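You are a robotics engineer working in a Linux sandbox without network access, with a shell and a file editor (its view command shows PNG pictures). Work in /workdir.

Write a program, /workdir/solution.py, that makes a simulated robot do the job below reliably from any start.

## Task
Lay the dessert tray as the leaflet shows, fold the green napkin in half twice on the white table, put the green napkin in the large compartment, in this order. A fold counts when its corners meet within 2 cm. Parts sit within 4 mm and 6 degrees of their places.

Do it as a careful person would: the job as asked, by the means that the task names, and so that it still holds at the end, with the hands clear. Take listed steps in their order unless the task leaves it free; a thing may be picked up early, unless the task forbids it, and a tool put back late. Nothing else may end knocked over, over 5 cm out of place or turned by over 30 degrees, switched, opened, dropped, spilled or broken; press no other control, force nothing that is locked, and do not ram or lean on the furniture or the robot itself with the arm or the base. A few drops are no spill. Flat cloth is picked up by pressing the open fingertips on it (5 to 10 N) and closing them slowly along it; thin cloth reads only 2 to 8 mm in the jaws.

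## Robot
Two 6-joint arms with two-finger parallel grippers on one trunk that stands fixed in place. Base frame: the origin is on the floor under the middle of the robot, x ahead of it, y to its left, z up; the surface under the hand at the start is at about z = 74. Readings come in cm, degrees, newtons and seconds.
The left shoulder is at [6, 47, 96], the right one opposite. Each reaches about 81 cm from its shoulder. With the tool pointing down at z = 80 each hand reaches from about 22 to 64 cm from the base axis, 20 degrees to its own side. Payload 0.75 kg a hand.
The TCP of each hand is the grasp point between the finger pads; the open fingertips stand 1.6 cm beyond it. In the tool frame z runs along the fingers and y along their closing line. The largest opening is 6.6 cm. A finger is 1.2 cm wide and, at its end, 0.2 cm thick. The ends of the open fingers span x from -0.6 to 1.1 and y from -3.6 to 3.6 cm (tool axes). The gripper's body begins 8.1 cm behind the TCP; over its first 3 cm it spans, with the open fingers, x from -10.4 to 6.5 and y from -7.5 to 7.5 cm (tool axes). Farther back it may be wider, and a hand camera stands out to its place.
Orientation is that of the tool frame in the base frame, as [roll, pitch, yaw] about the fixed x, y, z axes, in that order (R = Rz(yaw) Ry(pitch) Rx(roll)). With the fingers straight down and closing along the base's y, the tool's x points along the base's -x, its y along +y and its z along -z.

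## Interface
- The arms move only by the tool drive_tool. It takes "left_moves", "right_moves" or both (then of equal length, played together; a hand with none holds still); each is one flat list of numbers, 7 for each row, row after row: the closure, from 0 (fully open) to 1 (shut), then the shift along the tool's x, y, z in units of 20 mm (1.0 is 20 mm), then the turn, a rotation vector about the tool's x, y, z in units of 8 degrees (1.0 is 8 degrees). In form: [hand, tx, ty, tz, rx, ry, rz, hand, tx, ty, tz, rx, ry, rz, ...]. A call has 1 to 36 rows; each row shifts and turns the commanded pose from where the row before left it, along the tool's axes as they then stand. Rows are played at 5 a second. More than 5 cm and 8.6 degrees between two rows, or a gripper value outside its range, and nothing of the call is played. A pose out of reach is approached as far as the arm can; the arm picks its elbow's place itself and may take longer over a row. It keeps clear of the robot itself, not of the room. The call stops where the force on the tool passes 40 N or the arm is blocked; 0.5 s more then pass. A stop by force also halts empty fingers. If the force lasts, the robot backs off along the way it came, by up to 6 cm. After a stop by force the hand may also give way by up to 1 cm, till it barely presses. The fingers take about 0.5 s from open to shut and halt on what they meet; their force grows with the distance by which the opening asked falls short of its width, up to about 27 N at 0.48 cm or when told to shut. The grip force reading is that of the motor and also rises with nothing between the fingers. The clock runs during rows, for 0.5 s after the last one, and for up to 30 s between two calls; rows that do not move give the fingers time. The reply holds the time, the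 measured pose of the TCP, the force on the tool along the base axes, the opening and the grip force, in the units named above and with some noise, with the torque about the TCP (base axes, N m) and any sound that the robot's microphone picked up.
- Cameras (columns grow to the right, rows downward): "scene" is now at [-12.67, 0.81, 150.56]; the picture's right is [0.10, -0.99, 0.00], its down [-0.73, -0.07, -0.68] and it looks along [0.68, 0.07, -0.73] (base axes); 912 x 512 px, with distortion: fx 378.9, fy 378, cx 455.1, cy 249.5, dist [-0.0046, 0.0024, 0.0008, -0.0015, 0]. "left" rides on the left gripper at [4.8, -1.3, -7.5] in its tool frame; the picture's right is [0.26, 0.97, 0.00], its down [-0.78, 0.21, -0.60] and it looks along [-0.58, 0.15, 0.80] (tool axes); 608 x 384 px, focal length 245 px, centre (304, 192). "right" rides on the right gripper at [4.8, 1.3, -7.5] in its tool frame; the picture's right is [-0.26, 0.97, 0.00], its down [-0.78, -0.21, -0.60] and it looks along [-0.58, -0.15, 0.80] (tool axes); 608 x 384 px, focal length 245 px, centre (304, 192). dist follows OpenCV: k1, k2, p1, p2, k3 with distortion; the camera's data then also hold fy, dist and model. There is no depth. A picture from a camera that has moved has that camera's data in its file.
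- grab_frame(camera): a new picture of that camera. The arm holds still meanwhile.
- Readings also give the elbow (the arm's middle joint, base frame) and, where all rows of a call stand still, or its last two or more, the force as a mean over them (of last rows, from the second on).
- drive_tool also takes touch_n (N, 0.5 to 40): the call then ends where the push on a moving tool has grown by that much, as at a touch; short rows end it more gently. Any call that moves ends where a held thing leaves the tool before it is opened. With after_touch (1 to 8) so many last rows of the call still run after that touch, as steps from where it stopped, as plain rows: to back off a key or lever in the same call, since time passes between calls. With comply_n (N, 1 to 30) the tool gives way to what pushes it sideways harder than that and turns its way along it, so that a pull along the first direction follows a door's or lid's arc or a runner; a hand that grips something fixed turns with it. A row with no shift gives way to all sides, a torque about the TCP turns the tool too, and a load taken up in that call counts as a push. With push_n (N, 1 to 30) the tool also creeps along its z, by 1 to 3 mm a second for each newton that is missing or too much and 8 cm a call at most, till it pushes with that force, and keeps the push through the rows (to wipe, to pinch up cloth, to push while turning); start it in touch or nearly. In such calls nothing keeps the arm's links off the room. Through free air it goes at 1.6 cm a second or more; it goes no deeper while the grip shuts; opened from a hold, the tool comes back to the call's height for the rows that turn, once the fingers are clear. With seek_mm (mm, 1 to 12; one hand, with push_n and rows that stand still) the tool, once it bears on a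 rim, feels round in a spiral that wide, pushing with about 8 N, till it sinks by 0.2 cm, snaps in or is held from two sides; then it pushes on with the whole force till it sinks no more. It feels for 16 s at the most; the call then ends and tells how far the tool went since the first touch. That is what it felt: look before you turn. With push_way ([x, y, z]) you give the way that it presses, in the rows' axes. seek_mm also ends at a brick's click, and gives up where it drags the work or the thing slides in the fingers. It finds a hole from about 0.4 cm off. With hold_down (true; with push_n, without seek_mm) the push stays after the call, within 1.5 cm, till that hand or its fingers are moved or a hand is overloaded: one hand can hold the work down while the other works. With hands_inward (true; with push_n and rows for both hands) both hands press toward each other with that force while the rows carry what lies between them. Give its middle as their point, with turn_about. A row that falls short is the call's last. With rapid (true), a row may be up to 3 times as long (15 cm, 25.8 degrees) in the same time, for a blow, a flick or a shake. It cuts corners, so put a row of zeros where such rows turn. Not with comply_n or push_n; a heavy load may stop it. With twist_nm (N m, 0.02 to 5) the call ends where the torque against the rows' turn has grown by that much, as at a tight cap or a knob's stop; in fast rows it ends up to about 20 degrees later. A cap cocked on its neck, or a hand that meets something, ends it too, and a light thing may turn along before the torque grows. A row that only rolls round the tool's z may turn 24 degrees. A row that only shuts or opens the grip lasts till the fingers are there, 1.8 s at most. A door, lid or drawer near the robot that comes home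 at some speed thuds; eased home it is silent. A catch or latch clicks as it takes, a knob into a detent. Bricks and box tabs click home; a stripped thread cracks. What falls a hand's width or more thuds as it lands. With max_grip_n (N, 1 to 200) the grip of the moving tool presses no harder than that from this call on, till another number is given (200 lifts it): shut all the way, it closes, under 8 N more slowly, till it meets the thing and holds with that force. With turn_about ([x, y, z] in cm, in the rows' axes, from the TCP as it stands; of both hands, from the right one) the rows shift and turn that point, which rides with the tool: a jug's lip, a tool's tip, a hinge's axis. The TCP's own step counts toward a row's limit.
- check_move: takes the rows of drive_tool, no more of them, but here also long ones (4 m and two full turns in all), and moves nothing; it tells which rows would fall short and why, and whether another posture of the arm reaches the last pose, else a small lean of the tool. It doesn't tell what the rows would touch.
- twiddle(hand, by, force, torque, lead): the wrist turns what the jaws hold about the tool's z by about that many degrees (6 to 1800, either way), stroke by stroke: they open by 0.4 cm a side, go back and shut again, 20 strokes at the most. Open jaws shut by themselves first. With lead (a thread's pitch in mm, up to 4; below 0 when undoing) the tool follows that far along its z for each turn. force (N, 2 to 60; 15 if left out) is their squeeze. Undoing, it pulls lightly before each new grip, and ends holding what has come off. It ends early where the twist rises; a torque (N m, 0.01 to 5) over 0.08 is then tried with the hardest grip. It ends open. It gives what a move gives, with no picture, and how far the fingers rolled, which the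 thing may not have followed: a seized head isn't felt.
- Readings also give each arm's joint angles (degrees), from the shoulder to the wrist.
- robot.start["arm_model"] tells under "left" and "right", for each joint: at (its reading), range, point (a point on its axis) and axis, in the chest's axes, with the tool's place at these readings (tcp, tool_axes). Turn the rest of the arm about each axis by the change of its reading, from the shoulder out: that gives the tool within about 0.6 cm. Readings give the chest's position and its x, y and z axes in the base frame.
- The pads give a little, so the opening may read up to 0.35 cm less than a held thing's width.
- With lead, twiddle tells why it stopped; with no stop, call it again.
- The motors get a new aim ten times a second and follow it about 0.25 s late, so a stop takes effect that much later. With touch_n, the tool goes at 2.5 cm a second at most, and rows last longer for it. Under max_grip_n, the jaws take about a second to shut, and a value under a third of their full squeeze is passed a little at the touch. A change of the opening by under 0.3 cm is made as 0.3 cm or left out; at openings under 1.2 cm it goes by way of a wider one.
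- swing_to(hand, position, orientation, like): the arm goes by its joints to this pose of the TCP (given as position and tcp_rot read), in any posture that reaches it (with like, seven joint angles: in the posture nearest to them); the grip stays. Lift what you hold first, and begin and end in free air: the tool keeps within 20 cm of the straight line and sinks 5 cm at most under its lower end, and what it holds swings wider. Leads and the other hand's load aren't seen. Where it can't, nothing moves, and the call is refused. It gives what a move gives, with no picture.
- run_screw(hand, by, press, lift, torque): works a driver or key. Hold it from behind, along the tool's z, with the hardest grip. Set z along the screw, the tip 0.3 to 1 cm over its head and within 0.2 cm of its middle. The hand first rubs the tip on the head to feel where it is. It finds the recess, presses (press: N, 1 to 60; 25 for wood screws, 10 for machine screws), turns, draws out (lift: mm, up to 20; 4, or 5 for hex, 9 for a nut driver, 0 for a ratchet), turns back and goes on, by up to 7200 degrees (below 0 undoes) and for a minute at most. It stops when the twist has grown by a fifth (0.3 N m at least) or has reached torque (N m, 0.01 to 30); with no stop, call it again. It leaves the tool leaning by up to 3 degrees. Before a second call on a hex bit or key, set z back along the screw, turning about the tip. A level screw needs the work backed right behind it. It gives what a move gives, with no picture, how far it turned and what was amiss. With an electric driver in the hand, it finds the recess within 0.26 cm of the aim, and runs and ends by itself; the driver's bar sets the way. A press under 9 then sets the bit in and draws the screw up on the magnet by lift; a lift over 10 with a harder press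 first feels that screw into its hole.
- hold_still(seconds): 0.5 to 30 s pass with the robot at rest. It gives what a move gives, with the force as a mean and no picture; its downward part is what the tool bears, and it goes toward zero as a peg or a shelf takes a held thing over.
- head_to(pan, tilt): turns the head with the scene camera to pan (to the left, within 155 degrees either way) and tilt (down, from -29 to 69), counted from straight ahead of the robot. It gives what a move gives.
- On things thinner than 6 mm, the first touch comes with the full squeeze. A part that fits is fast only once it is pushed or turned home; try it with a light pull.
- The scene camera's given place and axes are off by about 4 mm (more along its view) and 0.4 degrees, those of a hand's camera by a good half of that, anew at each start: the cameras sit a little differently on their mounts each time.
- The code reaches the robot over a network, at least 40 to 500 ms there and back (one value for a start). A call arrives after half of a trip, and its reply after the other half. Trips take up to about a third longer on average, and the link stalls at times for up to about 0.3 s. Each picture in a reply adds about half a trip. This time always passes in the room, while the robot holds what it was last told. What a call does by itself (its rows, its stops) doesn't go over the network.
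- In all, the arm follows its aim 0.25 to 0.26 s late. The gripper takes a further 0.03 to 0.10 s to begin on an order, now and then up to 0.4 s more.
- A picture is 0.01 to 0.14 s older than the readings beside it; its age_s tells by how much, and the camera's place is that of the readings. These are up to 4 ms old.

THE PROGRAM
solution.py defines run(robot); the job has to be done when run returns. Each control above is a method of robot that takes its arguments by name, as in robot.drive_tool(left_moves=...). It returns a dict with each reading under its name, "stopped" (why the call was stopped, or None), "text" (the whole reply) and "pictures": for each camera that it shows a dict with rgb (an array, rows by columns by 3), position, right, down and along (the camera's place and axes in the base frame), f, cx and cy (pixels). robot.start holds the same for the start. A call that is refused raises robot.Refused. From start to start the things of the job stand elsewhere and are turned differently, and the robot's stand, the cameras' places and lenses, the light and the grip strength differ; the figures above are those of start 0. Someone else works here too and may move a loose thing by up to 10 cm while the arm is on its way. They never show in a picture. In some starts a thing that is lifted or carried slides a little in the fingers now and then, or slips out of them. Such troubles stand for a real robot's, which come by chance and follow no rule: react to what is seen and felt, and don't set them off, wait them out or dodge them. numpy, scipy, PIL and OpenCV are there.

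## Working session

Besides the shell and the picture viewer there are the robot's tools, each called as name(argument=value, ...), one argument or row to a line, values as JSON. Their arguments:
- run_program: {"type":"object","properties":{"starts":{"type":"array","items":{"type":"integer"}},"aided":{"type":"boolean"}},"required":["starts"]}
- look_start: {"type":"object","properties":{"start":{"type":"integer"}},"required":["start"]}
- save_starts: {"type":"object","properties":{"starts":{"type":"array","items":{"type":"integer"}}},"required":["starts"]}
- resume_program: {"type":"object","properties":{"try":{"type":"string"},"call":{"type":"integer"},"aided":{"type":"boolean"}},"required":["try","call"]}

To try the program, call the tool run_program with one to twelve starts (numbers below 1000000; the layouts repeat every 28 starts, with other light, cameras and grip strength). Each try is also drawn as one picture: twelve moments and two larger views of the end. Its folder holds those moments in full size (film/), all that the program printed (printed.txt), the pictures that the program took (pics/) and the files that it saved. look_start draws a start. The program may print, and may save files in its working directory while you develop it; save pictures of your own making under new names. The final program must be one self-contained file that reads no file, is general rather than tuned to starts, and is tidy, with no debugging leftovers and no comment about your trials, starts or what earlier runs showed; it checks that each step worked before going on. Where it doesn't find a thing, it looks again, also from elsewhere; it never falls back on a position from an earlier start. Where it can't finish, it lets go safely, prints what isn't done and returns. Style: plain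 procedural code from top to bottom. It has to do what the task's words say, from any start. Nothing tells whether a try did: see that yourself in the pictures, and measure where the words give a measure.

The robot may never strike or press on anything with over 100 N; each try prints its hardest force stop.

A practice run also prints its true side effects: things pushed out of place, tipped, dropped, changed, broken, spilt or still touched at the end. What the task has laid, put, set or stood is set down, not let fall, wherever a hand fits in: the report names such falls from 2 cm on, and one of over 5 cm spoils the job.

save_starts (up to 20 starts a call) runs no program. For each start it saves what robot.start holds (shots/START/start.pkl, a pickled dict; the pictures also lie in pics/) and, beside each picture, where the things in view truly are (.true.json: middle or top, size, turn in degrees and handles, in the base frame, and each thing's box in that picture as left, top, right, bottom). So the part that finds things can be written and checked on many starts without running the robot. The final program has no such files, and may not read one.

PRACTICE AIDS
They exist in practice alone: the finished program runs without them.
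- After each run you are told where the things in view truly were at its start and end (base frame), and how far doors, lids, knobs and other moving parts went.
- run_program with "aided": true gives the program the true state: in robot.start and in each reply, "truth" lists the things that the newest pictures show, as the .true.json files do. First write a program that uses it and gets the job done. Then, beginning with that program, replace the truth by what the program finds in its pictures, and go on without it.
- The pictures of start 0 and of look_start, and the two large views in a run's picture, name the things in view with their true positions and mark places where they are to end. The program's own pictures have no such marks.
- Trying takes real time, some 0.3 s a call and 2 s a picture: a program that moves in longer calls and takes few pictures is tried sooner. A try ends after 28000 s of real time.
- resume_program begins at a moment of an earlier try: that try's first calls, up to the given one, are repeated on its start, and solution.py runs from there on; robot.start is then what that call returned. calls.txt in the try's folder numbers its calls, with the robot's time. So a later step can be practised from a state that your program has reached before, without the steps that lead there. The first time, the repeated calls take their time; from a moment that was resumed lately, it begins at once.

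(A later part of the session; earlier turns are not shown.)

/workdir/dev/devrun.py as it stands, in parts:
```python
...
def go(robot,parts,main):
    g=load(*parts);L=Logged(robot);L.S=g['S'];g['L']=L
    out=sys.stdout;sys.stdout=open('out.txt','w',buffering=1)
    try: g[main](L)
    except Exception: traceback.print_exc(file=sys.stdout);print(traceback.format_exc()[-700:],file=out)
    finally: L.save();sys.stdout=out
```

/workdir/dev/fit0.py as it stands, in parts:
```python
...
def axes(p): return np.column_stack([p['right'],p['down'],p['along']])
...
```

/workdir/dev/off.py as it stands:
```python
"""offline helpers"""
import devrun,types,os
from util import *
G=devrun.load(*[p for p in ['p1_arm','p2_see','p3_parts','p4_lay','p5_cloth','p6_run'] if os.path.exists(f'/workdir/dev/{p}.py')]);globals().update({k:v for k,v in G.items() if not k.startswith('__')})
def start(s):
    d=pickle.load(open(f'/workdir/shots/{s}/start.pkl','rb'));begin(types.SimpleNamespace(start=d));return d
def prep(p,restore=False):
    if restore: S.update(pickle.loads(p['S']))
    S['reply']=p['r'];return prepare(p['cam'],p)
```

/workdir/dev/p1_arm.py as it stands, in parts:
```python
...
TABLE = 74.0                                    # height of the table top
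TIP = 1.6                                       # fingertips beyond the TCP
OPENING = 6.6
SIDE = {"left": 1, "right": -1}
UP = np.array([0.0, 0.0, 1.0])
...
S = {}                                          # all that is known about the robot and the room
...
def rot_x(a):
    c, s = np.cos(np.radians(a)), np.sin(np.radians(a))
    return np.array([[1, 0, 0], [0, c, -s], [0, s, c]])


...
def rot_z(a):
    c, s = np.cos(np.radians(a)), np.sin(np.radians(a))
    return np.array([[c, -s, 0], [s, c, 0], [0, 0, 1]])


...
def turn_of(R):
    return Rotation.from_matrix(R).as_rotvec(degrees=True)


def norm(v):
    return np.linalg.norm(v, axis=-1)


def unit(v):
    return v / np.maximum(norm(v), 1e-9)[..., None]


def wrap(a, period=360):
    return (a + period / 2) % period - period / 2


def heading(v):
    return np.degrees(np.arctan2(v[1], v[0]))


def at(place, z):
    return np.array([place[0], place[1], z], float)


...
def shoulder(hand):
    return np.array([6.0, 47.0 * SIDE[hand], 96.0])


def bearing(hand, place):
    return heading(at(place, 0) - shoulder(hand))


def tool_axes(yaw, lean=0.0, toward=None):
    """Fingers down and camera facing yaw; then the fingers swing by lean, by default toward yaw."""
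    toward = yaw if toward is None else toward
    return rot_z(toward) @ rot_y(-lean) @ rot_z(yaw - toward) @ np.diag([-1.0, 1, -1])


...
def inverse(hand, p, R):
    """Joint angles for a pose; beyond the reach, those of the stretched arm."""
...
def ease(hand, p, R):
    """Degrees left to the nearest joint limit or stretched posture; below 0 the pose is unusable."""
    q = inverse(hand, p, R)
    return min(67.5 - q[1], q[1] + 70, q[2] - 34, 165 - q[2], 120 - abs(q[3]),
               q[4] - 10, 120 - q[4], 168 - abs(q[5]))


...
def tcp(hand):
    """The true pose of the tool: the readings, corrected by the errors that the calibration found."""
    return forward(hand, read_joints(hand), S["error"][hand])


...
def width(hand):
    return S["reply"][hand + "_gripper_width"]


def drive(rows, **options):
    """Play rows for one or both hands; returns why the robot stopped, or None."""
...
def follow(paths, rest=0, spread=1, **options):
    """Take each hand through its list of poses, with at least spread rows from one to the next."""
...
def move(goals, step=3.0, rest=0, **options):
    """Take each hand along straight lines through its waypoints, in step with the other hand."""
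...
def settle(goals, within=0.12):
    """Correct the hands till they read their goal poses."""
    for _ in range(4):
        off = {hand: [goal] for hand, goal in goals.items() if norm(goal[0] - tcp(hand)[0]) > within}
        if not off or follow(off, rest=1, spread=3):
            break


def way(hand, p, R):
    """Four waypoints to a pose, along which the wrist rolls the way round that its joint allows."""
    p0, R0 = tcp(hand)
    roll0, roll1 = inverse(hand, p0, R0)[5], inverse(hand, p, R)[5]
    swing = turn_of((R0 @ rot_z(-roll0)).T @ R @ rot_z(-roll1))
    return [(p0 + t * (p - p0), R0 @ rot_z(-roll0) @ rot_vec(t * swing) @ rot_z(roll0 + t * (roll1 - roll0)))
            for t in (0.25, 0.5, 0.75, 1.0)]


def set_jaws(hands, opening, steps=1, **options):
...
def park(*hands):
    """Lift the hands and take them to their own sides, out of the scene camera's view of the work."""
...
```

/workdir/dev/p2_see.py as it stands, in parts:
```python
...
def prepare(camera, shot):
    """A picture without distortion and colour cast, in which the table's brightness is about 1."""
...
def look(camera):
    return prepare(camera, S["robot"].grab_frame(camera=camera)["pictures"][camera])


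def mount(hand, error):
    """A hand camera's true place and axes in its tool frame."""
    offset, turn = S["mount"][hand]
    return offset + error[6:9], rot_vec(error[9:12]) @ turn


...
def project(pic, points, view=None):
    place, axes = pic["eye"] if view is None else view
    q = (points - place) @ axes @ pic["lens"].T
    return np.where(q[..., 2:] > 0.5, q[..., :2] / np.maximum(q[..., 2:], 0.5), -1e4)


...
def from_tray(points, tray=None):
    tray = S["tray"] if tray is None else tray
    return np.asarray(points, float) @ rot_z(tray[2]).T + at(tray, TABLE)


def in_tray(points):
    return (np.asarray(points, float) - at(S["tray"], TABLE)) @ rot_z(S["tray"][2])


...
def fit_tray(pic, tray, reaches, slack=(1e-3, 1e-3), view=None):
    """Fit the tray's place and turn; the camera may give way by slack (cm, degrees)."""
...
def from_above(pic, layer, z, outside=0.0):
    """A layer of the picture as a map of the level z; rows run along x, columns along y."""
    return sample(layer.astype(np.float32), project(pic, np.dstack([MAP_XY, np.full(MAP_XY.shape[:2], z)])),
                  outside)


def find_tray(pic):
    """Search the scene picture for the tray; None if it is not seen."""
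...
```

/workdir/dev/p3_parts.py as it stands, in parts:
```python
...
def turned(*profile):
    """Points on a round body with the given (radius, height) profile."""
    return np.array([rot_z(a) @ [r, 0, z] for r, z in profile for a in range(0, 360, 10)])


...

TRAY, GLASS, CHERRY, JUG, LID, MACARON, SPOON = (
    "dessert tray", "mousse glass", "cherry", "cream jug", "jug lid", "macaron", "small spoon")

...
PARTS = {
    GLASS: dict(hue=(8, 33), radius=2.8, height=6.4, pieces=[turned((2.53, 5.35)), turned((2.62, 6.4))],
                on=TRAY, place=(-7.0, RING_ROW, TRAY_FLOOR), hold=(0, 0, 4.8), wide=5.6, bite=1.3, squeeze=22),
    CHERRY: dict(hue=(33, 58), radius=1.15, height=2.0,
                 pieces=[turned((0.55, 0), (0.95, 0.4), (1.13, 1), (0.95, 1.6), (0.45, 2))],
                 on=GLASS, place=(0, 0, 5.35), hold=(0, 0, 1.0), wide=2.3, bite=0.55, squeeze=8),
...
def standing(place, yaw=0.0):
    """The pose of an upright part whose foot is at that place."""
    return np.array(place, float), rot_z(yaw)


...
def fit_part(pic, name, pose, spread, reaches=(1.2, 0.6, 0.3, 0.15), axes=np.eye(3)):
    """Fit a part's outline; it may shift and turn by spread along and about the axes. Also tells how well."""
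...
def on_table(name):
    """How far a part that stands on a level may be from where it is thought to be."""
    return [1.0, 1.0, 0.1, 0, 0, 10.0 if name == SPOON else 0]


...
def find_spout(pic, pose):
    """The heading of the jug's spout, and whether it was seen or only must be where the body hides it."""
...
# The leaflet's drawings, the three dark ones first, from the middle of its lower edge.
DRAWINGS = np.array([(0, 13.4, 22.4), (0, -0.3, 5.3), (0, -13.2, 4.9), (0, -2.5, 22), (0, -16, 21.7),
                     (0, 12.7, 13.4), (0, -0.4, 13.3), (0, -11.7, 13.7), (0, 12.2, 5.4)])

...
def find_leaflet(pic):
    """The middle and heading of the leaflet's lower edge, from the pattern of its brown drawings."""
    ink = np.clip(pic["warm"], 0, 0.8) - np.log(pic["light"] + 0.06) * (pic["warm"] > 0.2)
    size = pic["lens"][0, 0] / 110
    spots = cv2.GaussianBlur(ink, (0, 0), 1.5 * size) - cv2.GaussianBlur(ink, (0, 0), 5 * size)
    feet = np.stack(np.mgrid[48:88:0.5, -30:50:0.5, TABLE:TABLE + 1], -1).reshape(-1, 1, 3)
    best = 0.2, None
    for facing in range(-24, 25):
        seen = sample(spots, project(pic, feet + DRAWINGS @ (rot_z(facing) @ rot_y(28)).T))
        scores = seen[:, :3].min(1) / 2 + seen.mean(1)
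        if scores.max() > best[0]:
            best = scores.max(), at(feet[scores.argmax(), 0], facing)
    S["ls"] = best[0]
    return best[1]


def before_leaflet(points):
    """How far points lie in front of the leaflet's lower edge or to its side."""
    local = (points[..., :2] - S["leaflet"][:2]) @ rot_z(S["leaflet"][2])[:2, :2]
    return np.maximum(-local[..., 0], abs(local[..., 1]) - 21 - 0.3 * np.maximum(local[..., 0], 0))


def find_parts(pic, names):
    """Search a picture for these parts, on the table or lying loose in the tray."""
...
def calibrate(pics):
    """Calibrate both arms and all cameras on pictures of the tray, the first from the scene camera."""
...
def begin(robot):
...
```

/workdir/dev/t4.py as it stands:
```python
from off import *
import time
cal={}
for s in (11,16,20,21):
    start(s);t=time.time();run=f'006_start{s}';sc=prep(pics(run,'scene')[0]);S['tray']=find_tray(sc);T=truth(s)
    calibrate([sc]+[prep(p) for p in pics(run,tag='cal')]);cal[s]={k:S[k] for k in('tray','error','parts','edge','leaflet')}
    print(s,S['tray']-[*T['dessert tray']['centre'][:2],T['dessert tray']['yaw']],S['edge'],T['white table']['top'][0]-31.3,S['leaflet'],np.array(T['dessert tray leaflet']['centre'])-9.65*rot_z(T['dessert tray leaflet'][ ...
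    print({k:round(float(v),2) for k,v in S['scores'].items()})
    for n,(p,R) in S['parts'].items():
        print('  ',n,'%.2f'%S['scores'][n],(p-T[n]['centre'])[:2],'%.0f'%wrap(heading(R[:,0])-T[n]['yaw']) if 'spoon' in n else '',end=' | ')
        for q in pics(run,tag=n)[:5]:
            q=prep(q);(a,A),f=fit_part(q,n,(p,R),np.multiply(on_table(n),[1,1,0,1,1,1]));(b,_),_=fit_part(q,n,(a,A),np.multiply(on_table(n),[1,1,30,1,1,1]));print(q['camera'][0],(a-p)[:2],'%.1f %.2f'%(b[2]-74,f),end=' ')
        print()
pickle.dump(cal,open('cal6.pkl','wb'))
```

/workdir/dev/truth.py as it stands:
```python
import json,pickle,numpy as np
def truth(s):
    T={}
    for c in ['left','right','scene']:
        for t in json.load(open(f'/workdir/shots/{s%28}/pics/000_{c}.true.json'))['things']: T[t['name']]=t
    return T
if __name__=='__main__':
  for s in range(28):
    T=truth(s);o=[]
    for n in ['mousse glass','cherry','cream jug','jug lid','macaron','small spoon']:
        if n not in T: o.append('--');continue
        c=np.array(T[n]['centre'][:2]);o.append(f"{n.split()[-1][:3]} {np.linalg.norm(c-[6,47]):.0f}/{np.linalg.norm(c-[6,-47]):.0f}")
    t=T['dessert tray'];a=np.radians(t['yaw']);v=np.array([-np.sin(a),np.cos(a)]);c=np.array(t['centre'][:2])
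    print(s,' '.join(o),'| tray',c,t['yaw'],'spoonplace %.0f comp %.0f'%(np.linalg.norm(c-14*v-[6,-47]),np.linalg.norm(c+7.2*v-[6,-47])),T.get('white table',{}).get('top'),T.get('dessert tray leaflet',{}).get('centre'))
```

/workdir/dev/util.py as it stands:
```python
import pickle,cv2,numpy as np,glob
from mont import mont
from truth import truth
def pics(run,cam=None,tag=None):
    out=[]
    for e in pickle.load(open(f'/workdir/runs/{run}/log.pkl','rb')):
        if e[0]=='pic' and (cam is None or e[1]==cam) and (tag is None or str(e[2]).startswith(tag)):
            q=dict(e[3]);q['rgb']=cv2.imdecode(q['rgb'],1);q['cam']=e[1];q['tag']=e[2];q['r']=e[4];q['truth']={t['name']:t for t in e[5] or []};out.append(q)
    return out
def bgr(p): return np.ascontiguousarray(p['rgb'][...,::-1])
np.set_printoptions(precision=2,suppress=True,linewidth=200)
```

View /workdir/dev/a.png

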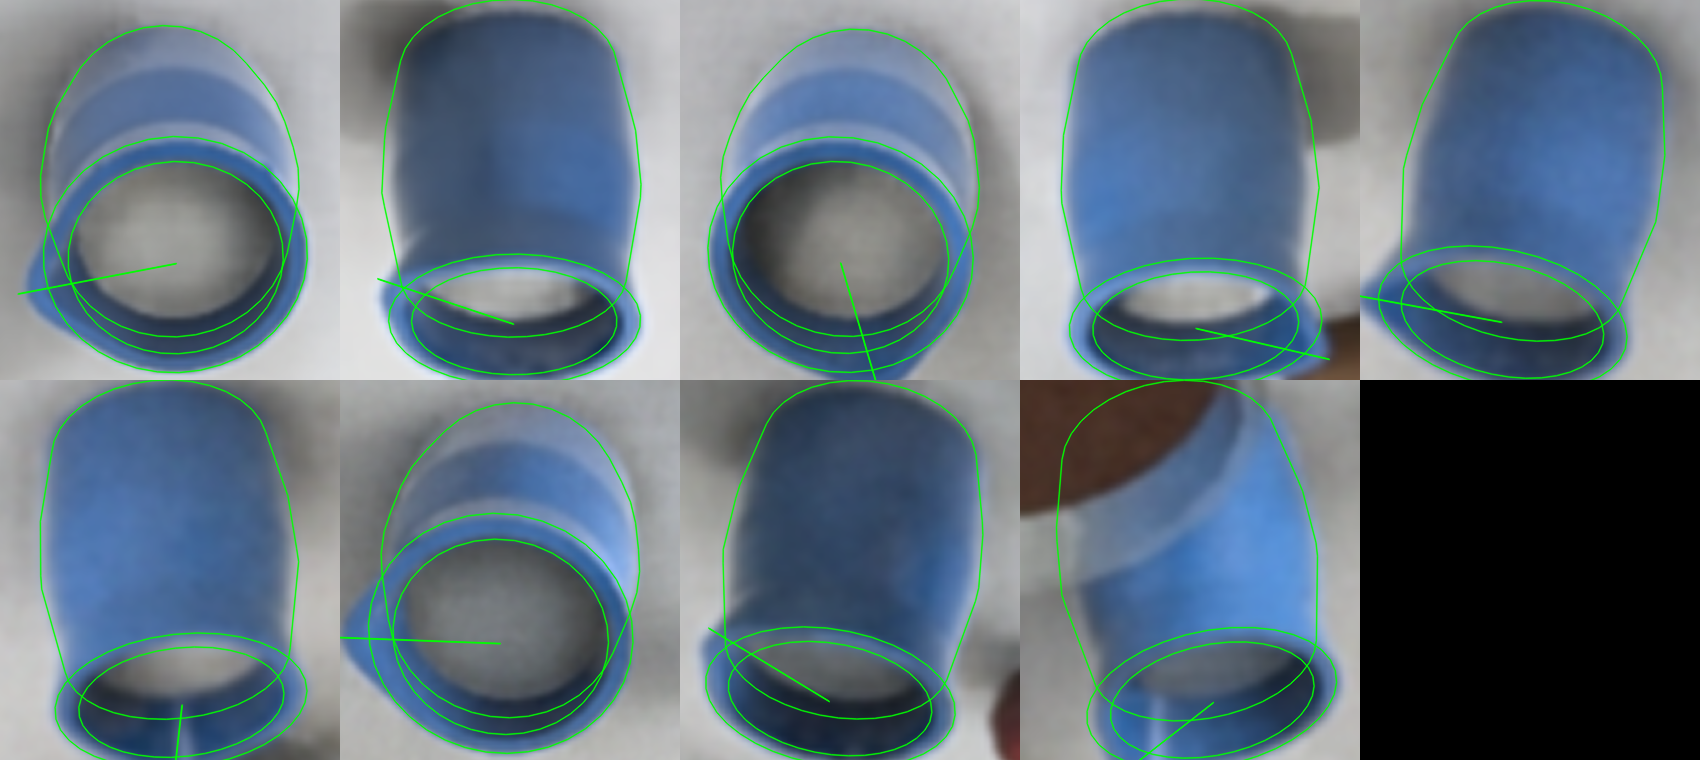

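```bash
cd /workdir/dev; cat > p4_lay.py <<'E'
# ---------------------------------------------------------------- room for the hands

class Unfinished(Exception):
    """A step of the job that could not be done."""


def disc(radius):
    return cv2.getStructuringElement(cv2.MORPH_ELLIPSE, (2 * int(round(radius / CELL)) + 1,) * 2)


def on_map(layer, points):
    cells = np.clip(np.round((points[..., :2] - MAP_ORIGIN) / CELL), 0, np.array(MAP_XY.shape[:2]) - 1).astype(int)
    return layer[cells[..., 0], cells[..., 1]]


def spine(name, pose):
    """The points round which a part's radius sweeps its footprint."""
    return pose[0] + np.outer(np.arange(-5, 6) if name == SPOON else [0], pose[1][:, 0])


def relief(without=None):
    """A map of how high things stand."""
    local = in_tray(np.dstack([MAP_XY, MAP_XY[..., 0]]))[..., :2]
    inside = (TRAY_HALF - abs(local)).min(-1)
    top = np.where((inside > 0.9) & (abs(local[..., 1] + 3.8) > 0.4), TRAY_FLOOR, 2.0) * (inside > 0)
    for name, pose in S["parts"].items():
        for point in spine(name, pose) if name != without else []:
            covered = norm(MAP_XY - point[:2]) < PARTS[name]["radius"]
            top[covered] = np.maximum(top[covered], point[2] + PARTS[name]["height"] - TABLE)
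            if name == GLASS:
                top[norm(MAP_XY - point[:2]) < 2.55] -= 1.05
    if without != NAPKIN:
        top = np.maximum(top, np.minimum(1.5 * CELL * ndimage.distance_transform_edt(S["napkin"]), 6))
    local = (MAP_XY - S["leaflet"][:2]) @ rot_z(S["leaflet"][2])[:2, :2]
    top = np.maximum(top, np.clip(1.9 * (local[..., 0] + 1.5), 0, 27) * (abs(local[..., 1]) < 22))
    return np.float32(TABLE + np.where(MAP_XY[..., 0] < 19, 10, top))


def hand_points(opening):
    """Points on the fingers, the camera and the gripper's body (tool frame); the fingertips come first."""
    points = []
    for back in (0, 1, 2, 3, 4.5, 6, 8):
        thick, broad = min(0.2 + 0.43 * back, 2.3), min(0.5 + 0.28 * back, 2.4)
        points += [(0.25 + x, s * (opening / 2 + y), TIP - back)
                   for x in (-broad, 0, broad) for y in (0, thick) for s in (-1, 1)]
    points += [(x, y, -7.2) for x in (3.5, 6.5) for y in (-3, 0, 3)]
    points += [(x, y, -8.1) for x in (-3, 0, 3) for y in np.linspace(-7.5, 7.5, 7)]
    points += [(x, y, z) for x in (-10.4, -7, 4) for y in (-3, 0, 3) for z in (-8.1, -12, -16)]
    return np.array(points)


def within_reach(hand, p, R):
    """The pose, drawn back as far as the arm's length and the leaflet demand."""
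    for _ in range(40):
        body = p + hand_points(OPENING) @ R.T
        if inverse(hand, p, R)[2] < 33:
            p = p - 0.5 * unit(at(p - 20 * R[:, 2] - shoulder(hand), 0))
        elif (before_leaflet(body) + 0.5 * np.minimum(body[:, 2] - TABLE, 30)).min() < 2.5:
            p = p - [0.5, 0, 0]
        else:
            break
    return p, R


def travel(goals, over=TABLE + 12):
    """Take empty hands to their poses above all that stands on the table; the other hand makes way."""
    park(*[hand for hand in SIDE if hand not in goals])
    routes = {}
    for hand, (p, R) in goals.items():
        p0, R0 = tcp(hand)
        level = over if norm(p - p0) > 2 or norm(turn_of(R0.T @ R)) > 10 else 0
        routes[hand] = [within_reach(hand, at(q, max(q[2], level)), Q) if level else (q, Q)
                        for q, Q in [(p0, R0)] + way(hand, p, R)] + [(p, R)]
    for _ in range(3):
        if not move(routes, step=3.5, rest=1):
            return
        routes = {hand: way(hand, *routes[hand][-2]) + routes[hand][-1:] for hand in routes}
    raise Unfinished("an arm is blocked")


# ---------------------------------------------------------------- looking round

def napkin_mask(pic):
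    mask = ndimage.binary_closing((pic["green"] > 0.1) & (pic["fingers"] == 0), iterations=3)
    labels, count = ndimage.label(mask)
    if count == 0:
        return mask
    return ndimage.binary_fill_holes(labels == 1 + np.bincount(labels.ravel())[1:].argmax())


def overview(pan=0.0):
    """A scene picture with both hands out of the way."""
    park(*SIDE)
    if S.get("pan") != pan:
        S["pan"], S["reply"] = pan, S["robot"].head_to(pan=pan, tilt=50)
    return look("scene")


def move_tray(tray):
    """Note the tray's new place, to which what stands on it has gone along."""
    for name, (p, R) in S["parts"].items():
        if (abs(in_tray(p)[:2]) < TRAY_HALF).all():
            S["parts"][name] = from_tray(in_tray(p), tray), rot_z(tray[2] - S["tray"][2]) @ R
    S["tray"] = tray


def take_stock(names, pan=0.0):
    """Find the tray, the napkin and these parts anew with the scene camera; returns the parts that were seen."""
    pic = overview(pan)
    tray, leaflet = find_tray(pic), find_leaflet(pic)
    if tray is not None and norm(from_tray(TRAY_POINTS, tray) - from_tray(TRAY_POINTS)).max() > 1:
        move_tray(tray)
    if leaflet is not None:
        S["leaflet"] = leaflet
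    S["napkin"] = from_above(pic, napkin_mask(pic), TABLE + 0.5) > 0.5
    found = find_parts(pic, names)
    S["parts"].update(found)
    return found


def viewpoint(hand, target, R, distance):
    """The TCP's place from which the hand's camera sees the target just above the fingertips."""
    return target - R @ (S["mount"][hand][0] + distance * np.array([-0.4, 0.11 * SIDE[hand], 0.91]))


def survey():
    """Find the tray, calibrate the robot on views of it, and find the other things."""
    for pan in (0.0, -15.0, -30.0, 15.0):
        pics = [overview(pan)]
        S["tray"], S["leaflet"] = find_tray(pics[0]), find_leaflet(pics[0])
        if S["tray"] is not None and S["leaflet"] is not None:
            break
    else:
        raise Unfinished("the tray or the leaflet is nowhere to be seen")
    middle = from_tray([0, -6, 1])
    views, out = [], bearing("right", middle)
    for roll, lean, distance in ((140, 0, 26), (70, 15, 26), (0, 0, 30), (0, 25, 28), (-70, 0, 26), (-140, 20, 26)):
        turns = [tool_axes(out + roll, lean + more, out) for more in (0, 15, 30)]
        views.append(("right", [(viewpoint("right", middle, R, distance), R) for R in turns]))
    for place, lean, roll in (((45, 30, 100), 30, 0), ((36, 3, 92), 0, 0), ((42, -3, 92), 35, 0),
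                              ((40, -2, 96), 35, 50), ((32, -8, 96), 35, -50), ((32, -8, 96), 40, -110)):
        toward = heading(middle - place)
        views.append(("left", [(np.array(place, float), tool_axes(toward + roll, lean, toward))]))
    for hand, poses in views:
        for p, R in [pose for pose in poses if ease(hand, *pose) > 2][:1]:
            travel({hand: within_reach(hand, p, R)})
            pics.append(look(hand))
    calibrate(pics)
    S["napkin"] = from_above(pics[0], napkin_mask(pics[0]), TABLE + 0.5) > 0.5


# ---------------------------------------------------------------- choosing grasps

TURNS = np.arange(0, 360, 15)                   # of the hand about the upright, counted from the part's heading
MARGINS = ((0.0, 1000), (0.5, 6), (1.0, 2), (2.0, 0.7))     # what it costs to pass a thing closer than that


def leans(name):
    """The leans, forward and sideways, with which the fingers can hold the part."""
    return list(itertools.product(range(-40, 51, 10), (-24, -16, -8, 0, 8, 16, 24) if name == SPOON else (0,)))


def grasp_pose(name, pose, lean, turn):
    R = rot_z(heading(pose[1][:, 0]) + turn) @ rot_x(lean[1]) @ tool_axes(0, lean[0])
    return pose[0] + pose[1] @ PARTS[name]["hold"] - R @ [0.3, 0, TIP - PARTS[name]["bite"]], R


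def jaw_gap(name, in_place):
    """How far the jaws open round the part; among its neighbours on the tray there is less room."""
    return min(PARTS[name]["wide"] + (0.8 if in_place else 1.8), OPENING)


def grasp_costs(name, pose, reliefs, in_place=False):
    """How awkward each grasp of the part is, by hand, lean and turn; 1000 and more cannot be done."""
    points = hand_points(jaw_gap(name, in_place))
    back = TIP - points[:, 2]
    costs = np.full((2, len(leans(name)), len(TURNS)), 1000.0)
    for (i, lean), (j, turn) in itertools.product(enumerate(leans(name)), enumerate(TURNS)):
        p, R = grasp_pose(name, pose, lean, turn)
        body = p + points @ R.T
        cost = (lean[0] / 25) ** 2 + (lean[1] / 7) ** 2 + 0.5 * (lean[0] < 0)
        cost += sum(price for (margin, price), top in zip(MARGINS, reliefs)
                    if (body[:, 2] + 0.3 - (margin + 0.6) * np.minimum(back / 8, 1) < on_map(top, body)).any())
        if name == JUG:
            cost += np.interp(abs(wrap(turn)), (0, 30, 45, 60, 120, 135, 180), (0, 0.2, 1, 1000, 1000, 4, 3))
        for k, hand in enumerate(SIDE):
            spare = ease(hand, p, R) if norm(p - shoulder(hand)) < 80 else -1
            if spare > 0:
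                costs[k, i, j] = cost + 4 * np.exp(-spare / 10)
    return costs


def plan_move(name, target):
    """The hand, the grasp and where to set the part down: at the target, or where it can be taken better."""
    top, pose = relief(without=name), S["parts"][name]
    reliefs = [cv2.dilate(top, disc(margin)) for margin, _ in MARGINS]
    in_place = norm(pose[0] - target[0]) < 1.5

    def pair(take, put):
        if name in (JUG, SPOON):
            k, i, j = np.unravel_index((take + put).argmin(), take.shape)
            return take[k, i, j] + put[k, i, j], k, i, j, j
        k, i = np.unravel_index((take.min(2) + put.min(2)).argmin(), take.shape[:2])
        return take[k, i].min() + put[k, i].min(), k, i, take[k, i].argmin(), put[k, i].argmin()

    take, put = grasp_costs(name, pose, reliefs, in_place), grasp_costs(name, target, reliefs, True)
    best = (*pair(take, put), target)
    room = CELL * ndimage.distance_transform_edt((top == TABLE) & (MAP_XY[..., 0] > S["edge"] + 1))
    spots = [at(spot, TABLE) for spot in MAP_XY[48:150:16, 200:380:16].reshape(-1, 2)
             if on_map(room, spot) > (7 if name == SPOON else PARTS[name]["radius"] + 2)
             and norm(spot - pose[0][:2]) > 2]
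    for spot in sorted(spots, key=lambda spot: norm(spot[:2] - [32, -4]))[:12] if best[0] > 5 else []:
        there = grasp_costs(name, standing(spot - at(PARTS[name]["hold"], 0)), reliefs)
        for shift, yaw in enumerate(TURNS if name in (JUG, SPOON) else [0]):
            stop = standing(spot - at(rot_z(yaw) @ PARTS[name]["hold"], 0), yaw)
            (first, *grasp), second = pair(take, np.roll(there, -shift, 2)), pair(np.roll(there, -shift, 2), put)[0]
            if first + second + 5 < best[0] and on_map(room, spine(name, stop)).min() > 2.5:
                best = (first + second + 5, *grasp, stop)
    cost, k, i, j, j_put, goal = best
    S["cost"] = cost
    if cost >= 1000:
        raise Unfinished(f"no hand can bring the {name} to its place")
    return list(SIDE)[k], leans(name)[i], TURNS[j], (goal[0], goal[1] @ rot_z(TURNS[j_put] - TURNS[j]))


# ---------------------------------------------------------------- laying the tray

def on_tray(place):
    return (abs(in_tray(place)[:2]) < TRAY_HALF).all()


def look_by_tray(hand):
    """A hand's picture whose viewpoint is taken from the tray in it; None if the tray is not where it was."""
    pic = look(hand)
    hidden = pic["fingers"].copy()
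    for name, pose in S["parts"].items():
        wall = turned((PARTS[name]["radius"] + 0.1, 0), (PARTS[name]["radius"] + 0.1, PARTS[name]["height"]))
        pixels = project(pic, (spine(name, pose)[:, None] + wall @ pose[1].T).reshape(-1, 3))
        pixels = pixels[pixels[:, 0] > -1e4]
        if len(pixels):
            cv2.fillConvexPoly(hidden, cv2.convexHull(np.int32(pixels)), 1.0)
    tray, (place, axes), matches = fit_tray({**pic, "fingers": hidden}, S["tray"], (10, 6, 4, 3), (0.1, 0.25))
    S["matches"] = len(matches[0]), from_tray((place - at(tray, TABLE)) @ rot_z(tray[2])) - pic["eye"][0]
    if len(matches[0]) < 20:
        return None
    pic["eye"] = from_tray((place - at(tray, TABLE)) @ rot_z(tray[2])), rot_z(S["tray"][2] - tray[2]) @ axes
    return pic


def tool_in(pic):
    """The tool's pose according to the picture's viewpoint."""
    offset, turn = mount(pic["camera"], S["error"][pic["camera"]])
    R = pic["eye"][1] @ turn.T
    return pic["eye"][0] - R @ offset, R


def locate(pic, name):
    """Measure a standing part in a hand's picture, searching for it if it has gone; tells whether it is seen."""
    pose, fit = fit_part(pic, name, S["parts"][name], on_table(name))
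    if fit < 0.45:
        pose = find_parts(pic, [name]).get(name)
        if pose is None:
            return False
        pose, fit = fit_part(pic, name, pose, on_table(name))
    note("locate", name, pose[0] - S["parts"][name][0], fit)
    if name == JUG:
        spout, seen = find_spout(pic, pose)
        if seen or abs(wrap(spout - heading(pose[1][:, 0]))) > 90:
            pose = standing(pose[0], spout)
        note("spout", spout, seen)
    S["parts"][name] = pose
    return fit >= 0.35


def grip(hand, squeeze):
    set_jaws([hand], 0, max_grip_n=squeeze)
    drive({hand: [[1, 0, 0, 0, 0, 0, 0]] * 2})


def withdraw(hand, distance=8.0):
    p, R = tcp(hand)
    move({hand: [(p + 1.2 * UP - 0.6 * R[:, 2], R), within_reach(hand, p + UP - distance * R[:, 2], R)]},
         step=1.5, rest=1)


def pick(name, hand, lean, turn):
    """Take the part with this grasp; tells whether it is held."""
    part, planned = PARTS[name], S["parts"][name]
    p, R = grasp_pose(name, planned, lean, turn)
    travel({hand: within_reach(hand, p - 9 * R[:, 2], R)})
    set_jaws([hand], jaw_gap(name, on_tray(p)))
    for back in (part["height"] - part["hold"][2] + part["bite"] + 0.8, 0.0, None):
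        if not locate(look(hand), name):
            S["lost"] = True
        now = S["parts"][name]
        if S.get("lost") or norm(now[0] - planned[0]) > 1.2 or norm(turn_of(now[1].T @ planned[1])) > 12:
            if not back:
                withdraw(hand)
            return False
        p, R = grasp_pose(name, now, lean, turn)
        if back is not None:
            move({hand: [(p - (back + 0.3) * R[:, 2], R)]}, step=1.0, rest=1)
        settle({hand: (p - (back or 0) * R[:, 2], R)}, within=0.12 if back is not None else 0.2)
    note("grasp off", (tcp(hand)[0] - p) @ R)
    grip(hand, part["squeeze"])
    note("width", width(hand))
    if abs(width(hand) - part["wide"] + 0.15) > 0.55:
        set_jaws([hand], jaw_gap(name, on_tray(p)))
        withdraw(hand)
        return False
    p, R = tcp(hand)
    held = R.T @ (now[0] - p), R.T @ now[1]
    S["held"] = held[0] - [0, (held[0] + held[1] @ part["hold"])[1], 0], held[1]
    return True


def holds(hand, name):
    return width(hand) > 0.55 * PARTS[name]["wide"]


def watch_held(hand, name, by_tray):
    """Measure how the part sits in the fingers; returns the tool's pose as the picture gives it, or None."""
    p, R = tcp(hand)
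    S["parts"][name] = p + R @ S["held"][0], R @ S["held"][1]
    pic = look_by_tray(hand) if by_tray else look(hand)
    if pic is None:
        return None
    p, R = tool_in(pic)
    pose, fit = fit_part(pic, name, (p + R @ S["held"][0], R @ S["held"][1]),
                         [0.3, 0.2, 0.1, 0, 1.0, 3.0 * (name == SPOON)], (0.8, 0.4, 0.2, 0.12), R)
    if name == JUG:
        spout, seen = find_spout(pic, pose)
        note("spout", wrap(spout - heading(pose[1][:, 0])), seen)
        if seen and abs(wrap(spout - heading(pose[1][:, 0]))) < 25:
            pose = pose[0], rot_z(spout - heading(pose[1][:, 0])) @ pose[1]
    note("held", R.T @ (pose[0] - p) - S["held"][0], turn_of(R.T @ pose[1] @ S["held"][1].T), fit, S.get("matches") if by_tray else "")
    if fit > 0.3:
        S["held"] = R.T @ (pose[0] - p), R.T @ pose[1]
    return p, R


def carrying_pose(goal, above):
    """The tool's pose that holds the part so far above the goal."""
    R = goal[1] @ S["held"][1].T
    return goal[0] + above * UP - R @ S["held"][0], R


def carry(hand, name, goal):
    """Bring the held part over its goal, no higher than what stands in the way demands."""
    top, (p0, R0) = cv2.dilate(relief(without=name), disc(1.5)), tcp(hand)
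    foot = spine(name, S["held"])[:, None] + turned((0, 0), (PARTS[name]["radius"], 0))[::3] @ S["held"][1].T
    points = np.vstack([hand_points(width(hand)), foot.reshape(-1, 3)])
    p1, R1 = carrying_pose(goal, 2.2)
    routes = []
    for detour in (0, -5, 5, -10, 10):
        aside = detour * unit(np.cross(p1 - p0, UP))
        route = [(p + aside * np.sin(np.pi * k / 24), R) for k, (p, R) in enumerate([(p0, R0)] + way(hand, p1, R1, 24))]
        level = max((on_map(top, p + points @ R.T) - points @ R[2]).max() for p, R in route)
        level = np.clip(level + 1.5, max(p0[2] + 2, p1[2]), TABLE + 18)
        if detour == 0 or min(ease(hand, at(p, level), R) for p, R in route) > 0:
            routes.append((level + 0.15 * abs(detour), [within_reach(hand, at(p, level), R) for p, R in route]))
    route = min(routes, key=lambda route: route[0])[1]
    move({hand: route[:1]}, step=1.0)
    for leg in (route[4:13:4], route[16::4], [(p1, R1)]):
        if holds(hand, name):
            move({hand: leg}, step=2.0 if len(leg) > 1 else 1.0, rest=1)


def put(name, hand, goal):
    """Set the held part down at the goal, steered by what the hand's camera shows of it and of the tray."""
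    by_tray = on_tray(goal[0])
    carry(hand, name, goal)
    for above in (1.3, 0.8, 0.8, -0.1) if by_tray else (0.5, -0.1):
        if not holds(hand, name):
            break
        seen = watch_held(hand, name, by_tray)
        if seen is None:
            note("no tray")
            seen = tcp(hand)
        (p0, R0), (p, R) = tcp(hand), carrying_pose(goal, above)
        note("put", above, p - seen[0], turn_of(R @ seen[1].T))
        aim = p0 + p - seen[0], R @ seen[1].T @ R0
        follow({hand: [aim]}, rest=1, spread=4)
        if above > 0:
            settle({hand: aim}, within=0.08)
        note("rest", aim[0] - tcp(hand)[0])
    if not holds(hand, name):
        S["lost"] = True
    S["parts"][name], S["held"] = goal, None
    set_jaws([hand], jaw_gap(name, by_tray))
    withdraw(hand)


def place_of(name):
    """The pose that the leaflet gives the part, on the tray or on the part under it."""
    part = PARTS[name]
    foot = from_tray(part["place"]) if part["on"] == TRAY else S["parts"][part["on"]][0] + part["place"]
    return standing(foot, S["tray"][2])


def sits_right(name, hand):
    """Look whether the part that the hand has just left is in its place."""
    pic = look_by_tray(hand)
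    if pic is None or not locate(pic, name):
        S["lost"] = True
        return False
    (p, R), (foot, axes) = S["parts"][name], place_of(name)
    note("sits", name, p - foot, turn_of(axes.T @ R), "in tray", in_tray(p), S["matches"])
    return norm((p - foot)[:2]) < 0.27 and (name not in (JUG, SPOON) or norm(turn_of(axes.T @ R)) < 4)


def lay(name, waiting):
    """Bring one part to its place, by way of a free spot on the table if one grasp cannot do it."""
    for attempt in range(10):
        if S.pop("lost", False) or name not in S["parts"]:
            take_stock(waiting)
        if name not in S["parts"]:
            continue
        hand, lean, turn, goal = plan_move(name, place_of(name))
        note("PLAN", name, hand, lean, turn, goal[0], S["cost"])
        if pick(name, hand, lean, turn):
            put(name, hand, goal)
            if on_tray(goal[0]) and sits_right(name, hand):
                return
    raise Unfinished(f"the {name} is not in its place")
E
python - <<'E'
s=open('p1_arm.py').read()
s=s.replace('''def way(hand, p, R):
    """Four waypoints to a pose''','''def way(hand, p, R, count=4):
    """Waypoints to a pose''').replace("for t in (0.25, 0.5, 0.75, 1.0)]","for t in np.arange(1, count + 1) / count]")
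open('p1_arm.py','w').write(s)
s=open('p3_parts.py').read()
s=s.replace('TRAY, GLASS, CHERRY, JUG, LID, MACARON, SPOON = (\n    "dessert tray",','NAPKIN, TRAY, GLASS, CHERRY, JUG, LID, MACARON, SPOON = (\n    "green napkin", "dessert tray",')
s=s.replace("best = scores.max(), at(feet[scores.argmax(), 0], facing)","best = scores.max(), at(feet[scores.argmax(), 0], facing)").replace('''    S["ls"] = best[0]\n''','')
s=s.replace("DRAWINGS = np.array([(0, 13.4, 22.4), (0, -0.3, 5.3), (0, -13.2, 4.9), (0, -2.5, 22), (0, -16, 21.7),\n                     (0, 12.7, 13.4), (0, -0.4, 13.3), (0, -11.7, 13.7), (0, 12.2, 5.4)])","DRAWINGS = np.array([(0, 13.4, 22.8), (0, -0.3, 5.7), (0, -13.2, 5.3), (0, -2.5, 22.4), (0, -16, 22.1),\n                     (0, 12.7, 13.8), (0, -0.4, 13.7), (0, -11.7, 14.1), (0, 12.2, 5.8)])")
open('p3_parts.py','w').write(s)
s=open('devrun.py').read()
s=s.replace("    g={}\n","    g={}\n    g['note']=lambda *a:print(getattr(g.get('L'),'n',''),*[round(float(x),2) if isinstance(x,(float,np.floating)) else x for x in a])\n")
open('devrun.py','w').write(s)
E
sed -i "s/S\['ls'\],//" t4.py
cat > t10.py <<'E'
from off import *
import time
for s in range(28):
    d=start(s);T=truth(s);t=T['dessert tray'];S['tray']=np.array([*t['centre'][:2],t['yaw']])
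    lf=T.get('dessert tray leaflet',dict(centre=[75,10],yaw=-90));S['leaflet']=at(at(lf['centre'],0)-9.65*rot_z(lf['yaw']+90)[:,0],lf['yaw']+90)
    S['edge']=T['white table']['top'][0]-31.3 if 'white table' in T else 26;sc=prepare('scene',d['pictures']['scene']);S['napkin']=from_above(sc,napkin_mask(sc),74.5)>.5
    S['parts']={n:standing(at(T[n]['centre'],74),T[n]['yaw']) for n in PARTS if n in T};o=[];t0=time.time()
    for n in list(S['parts']):
        x=n[-3:]+':'
        for k in range(3):
            try: h,l,tu,g=plan_move(n,place_of(n))
            except Unfinished: x+='FAIL';S['parts'][n]=place_of(n);break
            x+=f"{h[0]}{l[0]}{'/%d'%l[1] if l[1] else ''}{'b' if n==JUG and abs(wrap(tu))>90 else ''}({S['cost']:.0f})";S['parts'][n]=g
            if on_tray(g[0]): break
        o.append(x)
    print(s,*o,round(time.time()-t0))
E
python t10.py
```

```text
0 ass:r30(5) rry:r10(4) jug:r0(2) lid:r20(3) ron:r40(8) oon:r-10(7) 10
1 ass:r20(2) rry:r30(7) jug:r0(1) lid:r20(4) ron:r0(4) oon:r0(2) 3
2 ass:r0(1) rry:r0(3) jug:r0(1) lid:r10(1) ron:r20(4) oon:r0(1) 2
3 ass:r0(0) rry:r40(17)r0(3) jug:r0(3) lid:r10(1) ron:r20(7) oon:r0(1) 4
4 ass:r20(4) rry:l20(15)r10(5) jug:FAIL lid:FAIL ron:r20(5) oon:r10(5) 10
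5 ass:r10(2) rry:r20(5) jug:l10(14)r20(7) lid:r30(6) ron:r30(14) oon:r0(21)r-30(15) 20
6 ass:l20(10)r10(1) rry:l30(16)r10(5) jug:r0(1) lid:r10(1) ron:r20(4) oon:r0(1) 4
7 ass:r40(8) rry:l10(11)r10(4) jug:l-30(19)r0(2) lid:r40(17) ron:l40(15)r10(2) oon:l20(10)r10(3) 17
8 ass:r30(6) rry:r40(16)r0(3) jug:r10(2) lid:r10(1) ron:r20(3) oon:r0(2) 6
9 ass:r40(8) rry:r10(5) jug:l20(9)r0(0) lid:r0(1) ron:r20(4) oon:r10(3) 5
10 ass:l30(10)r0(0) rry:r0(4) jug:r0(2) lid:r20(2) ron:r50(23) oon:l10(8)r0(2) 10
11 ass:r10(2) rry:l10(10)r0(3) jug:r0(0) lid:l20(8)r0(0) ron:r30(7) oon:r20(6) 9
12 ass:r10(1) rry:r0(3) jug:r0(1) lid:r10(2) ron:r20(4) oon:r0(3) 2
13 ass:r20(3) rry:r10(4) jug:r-20(6) lid:r30(4) ron:r40(9) oon:r0(1) 3
14 ass:r0(1) rry:r20(5) jug:r0(0) lid:r10(1) ron:r0(1) oon:r0(2) 2
15 ass:l20(9)r10(1) rry:l30(17)r10(4) jug:l10(9)r0(2) lid:r30(6) ron:r20(5) oon:r10(2) 5
16 ass:r10(1) rry:r10(4) jug:r-20(6) lid:r10(1) ron:r10(2) oon:r0(2) 3
17 ass:r30(6) rry:l30(15)r0(3) jug:r20(9)r0(0) lid:l10(8)r0(1) ron:l0(8)r10(3) oon:r0(3) 6
18 ass:r20(2) rry:l10(10)r10(4) jug:r0(1) lid:r20(3) ron:r30(6) oon:r0(3) 4
19 ass:r40(8) rry:r40(20) jug:r-10(3) lid:r10(1) ron:r20(5) oon:r0(1) 4
20 ass:r20(3) rry:r10(4) jug:l0(7)r0(1) lid:r20(3) ron:r0(1) oon:l10(9)r0(2) 8
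21 ass:r0(0) rry:r0(4) jug:r0(1) lid:r0(0) ron:r-20(6) oon:r0(2) 2
22 ass:r0(1) rry:r30(7) jug:r10(7) lid:r30(5) ron:r0(1) oon:r0(2) 4
23 ass:r10(1) rry:r10(4) jug:r-20(7) lid:r20(4) ron:r30(15) oon:r-30(16) 10
24 ass:r40(7) rry:r10(4) jug:r0(1) lid:r20(2) ron:r30(6) oon:r20(4) 3
25 ass:r10(2) rry:r30(12) jug:l10(9)r0(2) lid:l30(11)r10(1) ron:r0(1) oon:r20(12)r0(4) 9
26 ass:r20(3) rry:r30(7) jug:r0(0) lid:r10(1) ron:r10(2) oon:r0(2) 2
27 ass:r0(0) rry:r30(7) jug:r0(1) lid:r20(4) ron:r50(15) oon:r10(4) 3
```

```bash
cd /workdir/dev; cat > x2.py <<'E'
def main(robot):
    begin(robot);survey()
    note(S['tray'],S['edge'],S['leaflet'],S['error'])
    names=list(PARTS)
    for k,n in enumerate(names):
        try: lay(n,names[k:])
        except Unfinished as e: print('UNFINISHED',e)
    take_stock([])
    T=L.truth;t=T[TRAY]
    for n in names: print('RESULT',n,(np.array(T[n]['centre'])-t['centre'])[:2]@rot_z(t['yaw'])[:2,:2],T[n]['foot_top_z'],wrap(T[n]['yaw']-t['yaw']),T[n]['tilt'])
E
cat > ../solution.py <<'E'
import sys; sys.path.insert(0,'/workdir/dev')
import devrun
def run(robot): devrun.go(robot,['p1_arm','p2_see','p3_parts','p4_lay','x2'],'main')
E
python -c "
from truth import *
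for n,t in truth(4).items(): print(n,t.get('centre'),t.get('yaw'))"
```

```text
dessert tray [52.4, -30.1, 75.0] 178.0
mousse glass [46.7, 3.4, 77.2] 30.0
cherry [56.5, 7.9, 75.0] -48.0
cream jug [63.8, -3.2, 76.5] -75.0
jug lid [65.8, 10.7, 75.3] -36.0
macaron [37.2, 9.6, 75.0] 84.0
small spoon [38.9, -1.7, 74.5] -95.0
green napkin [58.4, 29.5, 76.5] None
white table None -90.0
large compartment None 178.0
```

run_program(
  starts=[2,12,11],
  aided=true,
)

```text
start 2: the program ran to its end; ended at 701 s after 434 calls; force stops 8, the hardest at 45 N; side effects: none; picture: runs/007_start2/film.png
truly, at the start (base frame, cm): dessert tray middle [37.9, -40.8, 75.0], turned 178.0 degrees; mousse glass middle [41.1, -8.3, 77.2], turned -163.0 degrees; cherry middle [44.8, -17.5, 75.0], turned 114.0 degrees; cream jug middle [29.1, -7.7, 76.5], turned 22.0 degrees; jug lid middle [52.5, -11.1, 75.3], turned 150.0 degrees; macaron middle [50.7, -5.0, 75.0], turned -176.0 degrees; small spoon middle [33.5, -17.0, 74.5], turned 0.0 degrees; green napkin middle [50.8, 21.2, 76.4], its own corners [[54.9, 17.9, 74.1], [48.7, 10.7, 74.3], [46.3, 18.0, 78.9], [59.0, 32.8, 74.1]], 22% lying open; white table top [52.5, 0.0, 74.0], turned -90.0 degrees; large compartment top [37.7, -48.0, 74.5], turned 178.0 degrees; dessert tray leaflet middle [74.2, 2.2, 87.3], turned -87.0 degrees
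truly, at the end (base frame, cm): dessert tray middle [38.0, -40.8, 75.0], turned 178.0 degrees; mousse glass middle [45.3, -32.4, 77.8], turned -60.0 degrees; cherry middle [45.6, -32.4, 81.1], turned -35.0 degrees; cream jug middle [37.8, -32.2, 77.1], turned 178.0 degrees; jug lid middle [37.8, -32.2, 80.1], turned -105.0 degrees; macaron middle [30.9, -31.9, 75.6], turned -74.0 degrees; small spoon middle [39.1, -25.5, 75.1], turned 178.0 degrees; green napkin middle [50.8, 21.2, 76.4], its own corners [[54.9, 17.9, 74.1], [48.7, 10.7, 74.3], [46.3, 18.0, 78.9], [59.0, 32.8, 74.1]], 22% lying open; white table top [52.5, 0.0, 74.0], turned -90.0 degrees; large compartment top [37.7, -48.0, 74.5], turned 178.0 degrees

start 12: the program ran to its end; ended at 845 s after 551 calls; force stops 15, the hardest at 48 N; side effects: none; picture: runs/007_start12/film.png
truly, at the start (base frame, cm): dessert tray middle [48.6, -44.9, 75.0], turned 87.0 degrees; mousse glass middle [56.5, -23.8, 77.2], turned 156.0 degrees; cherry middle [41.3, -18.8, 75.0], turned 5.0 degrees; cream jug middle [45.4, -10.5, 76.5], turned -75.0 degrees; jug lid middle [54.6, -11.4, 75.3], turned 97.0 degrees; macaron middle [44.6, 0.7, 75.0], turned 97.0 degrees; small spoon middle [30.1, -0.8, 74.5], turned 48.0 degrees; green napkin middle [47.4, 19.9, 76.3], its own corners [[51.2, 16.8, 74.1], [44.4, 11.3, 74.3], [41.4, 16.1, 74.1], [56.3, 30.2, 74.1]], 22% lying open; white table top [52.5, 0.0, 74.0], turned -90.0 degrees; large compartment top [41.4, -44.5, 74.5], turned 87.0 degrees; dessert tray leaflet middle [75.0, 1.5, 87.3], turned -90.0 degrees
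truly, at the end (base frame, cm): dessert tray middle [48.1, -45.0, 75.0], turned 87.0 degrees; mousse glass middle [56.3, -52.3, 77.8], turned 124.0 degrees; cherry middle [56.4, -52.3, 81.1], turned -133.0 degrees; cream jug middle [56.5, -44.9, 77.1], turned 85.0 degrees; jug lid middle [56.5, -44.8, 80.1], turned -25.0 degrees; macaron middle [57.0, -38.1, 75.6], turned -26.0 degrees; small spoon middle [30.1, 4.3, 74.5], turned 45.0 degrees; green napkin middle [47.4, 19.9, 76.3], its own corners [[51.2, 16.8, 74.1], [44.4, 11.3, 74.3], [41.4, 16.1, 74.1], [56.3, 30.2, 74.1]], 22% lying open; white table top [52.5, 0.0, 74.0], turned -90.0 degrees; large compartment top [40.8, -44.7, 74.5], turned 87.0 degrees
truly, parts that move: light switch rocker turns from -7 (shut) to 7 (open) degrees: 7 at the start, 7 to 7 on the way, 7 at the end

start 11: the program ran to its end; ended at 1211 s after 837 calls; force stops 18, the hardest at 53 N; side effects: none; picture: runs/007_start11/film.png
truly, at the start (base frame, cm): dessert tray middle [48.8, -26.7, 75.0], turned -87.0 degrees; mousse glass middle [45.8, -2.3, 77.2], turned 101.0 degrees; cherry middle [44.2, 12.3, 75.0], turned -165.0 degrees; cream jug middle [30.0, -7.7, 76.5], turned -40.0 degrees; jug lid middle [53.2, 8.9, 75.3], turned -34.0 degrees; macaron middle [38.4, 12.9, 75.0], turned -148.0 degrees; small spoon middle [26.8, 12.5, 74.5], turned 105.0 degrees; green napkin middle [38.7, 30.9, 76.1], its own corners [[44.1, 32.4, 74.1], [42.3, 23.4, 74.5], [34.7, 23.1, 75.9], [40.3, 42.7, 74.1]], 21% lying open; white table top [52.5, 10.0, 74.0], turned -90.0 degrees; large compartment top [56.0, -26.3, 74.5], turned -87.0 degrees; dessert tray leaflet middle [71.2, 11.6, 87.3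], turned -90.0 degrees
truly, at the end (base frame, cm): dessert tray middle [48.8, -26.1, 75.0], turned -89.0 degrees; mousse glass middle [40.3, -19.2, 77.8], turned 61.0 degrees; cherry middle [40.2, -19.1, 81.1], turned -103.0 degrees; cream jug middle [30.1, -7.9, 76.5], turned -39.0 degrees; jug lid middle [30.2, -7.9, 79.5], turned -61.0 degrees; macaron middle [40.5, -33.7, 75.6], turned -104.0 degrees; small spoon middle [34.4, -25.7, 75.1], turned -85.0 degrees; green napkin middle [38.7, 30.9, 76.1], its own corners [[44.1, 32.4, 74.1], [42.3, 23.4, 74.5], [34.7, 23.1, 75.9], [40.3, 42.7, 74.1]], 21% lying open; white table top [52.5, 10.0, 74.0], turned -90.0 degrees; large compartment top [56.1, -25.9, 74.5], turned -89.0 degrees
truly, parts that move: light switch rocker turns from -7 (shut) to 7 (open) degrees: 7 at the start, 7 to 7 on the way, 7 at the end
```

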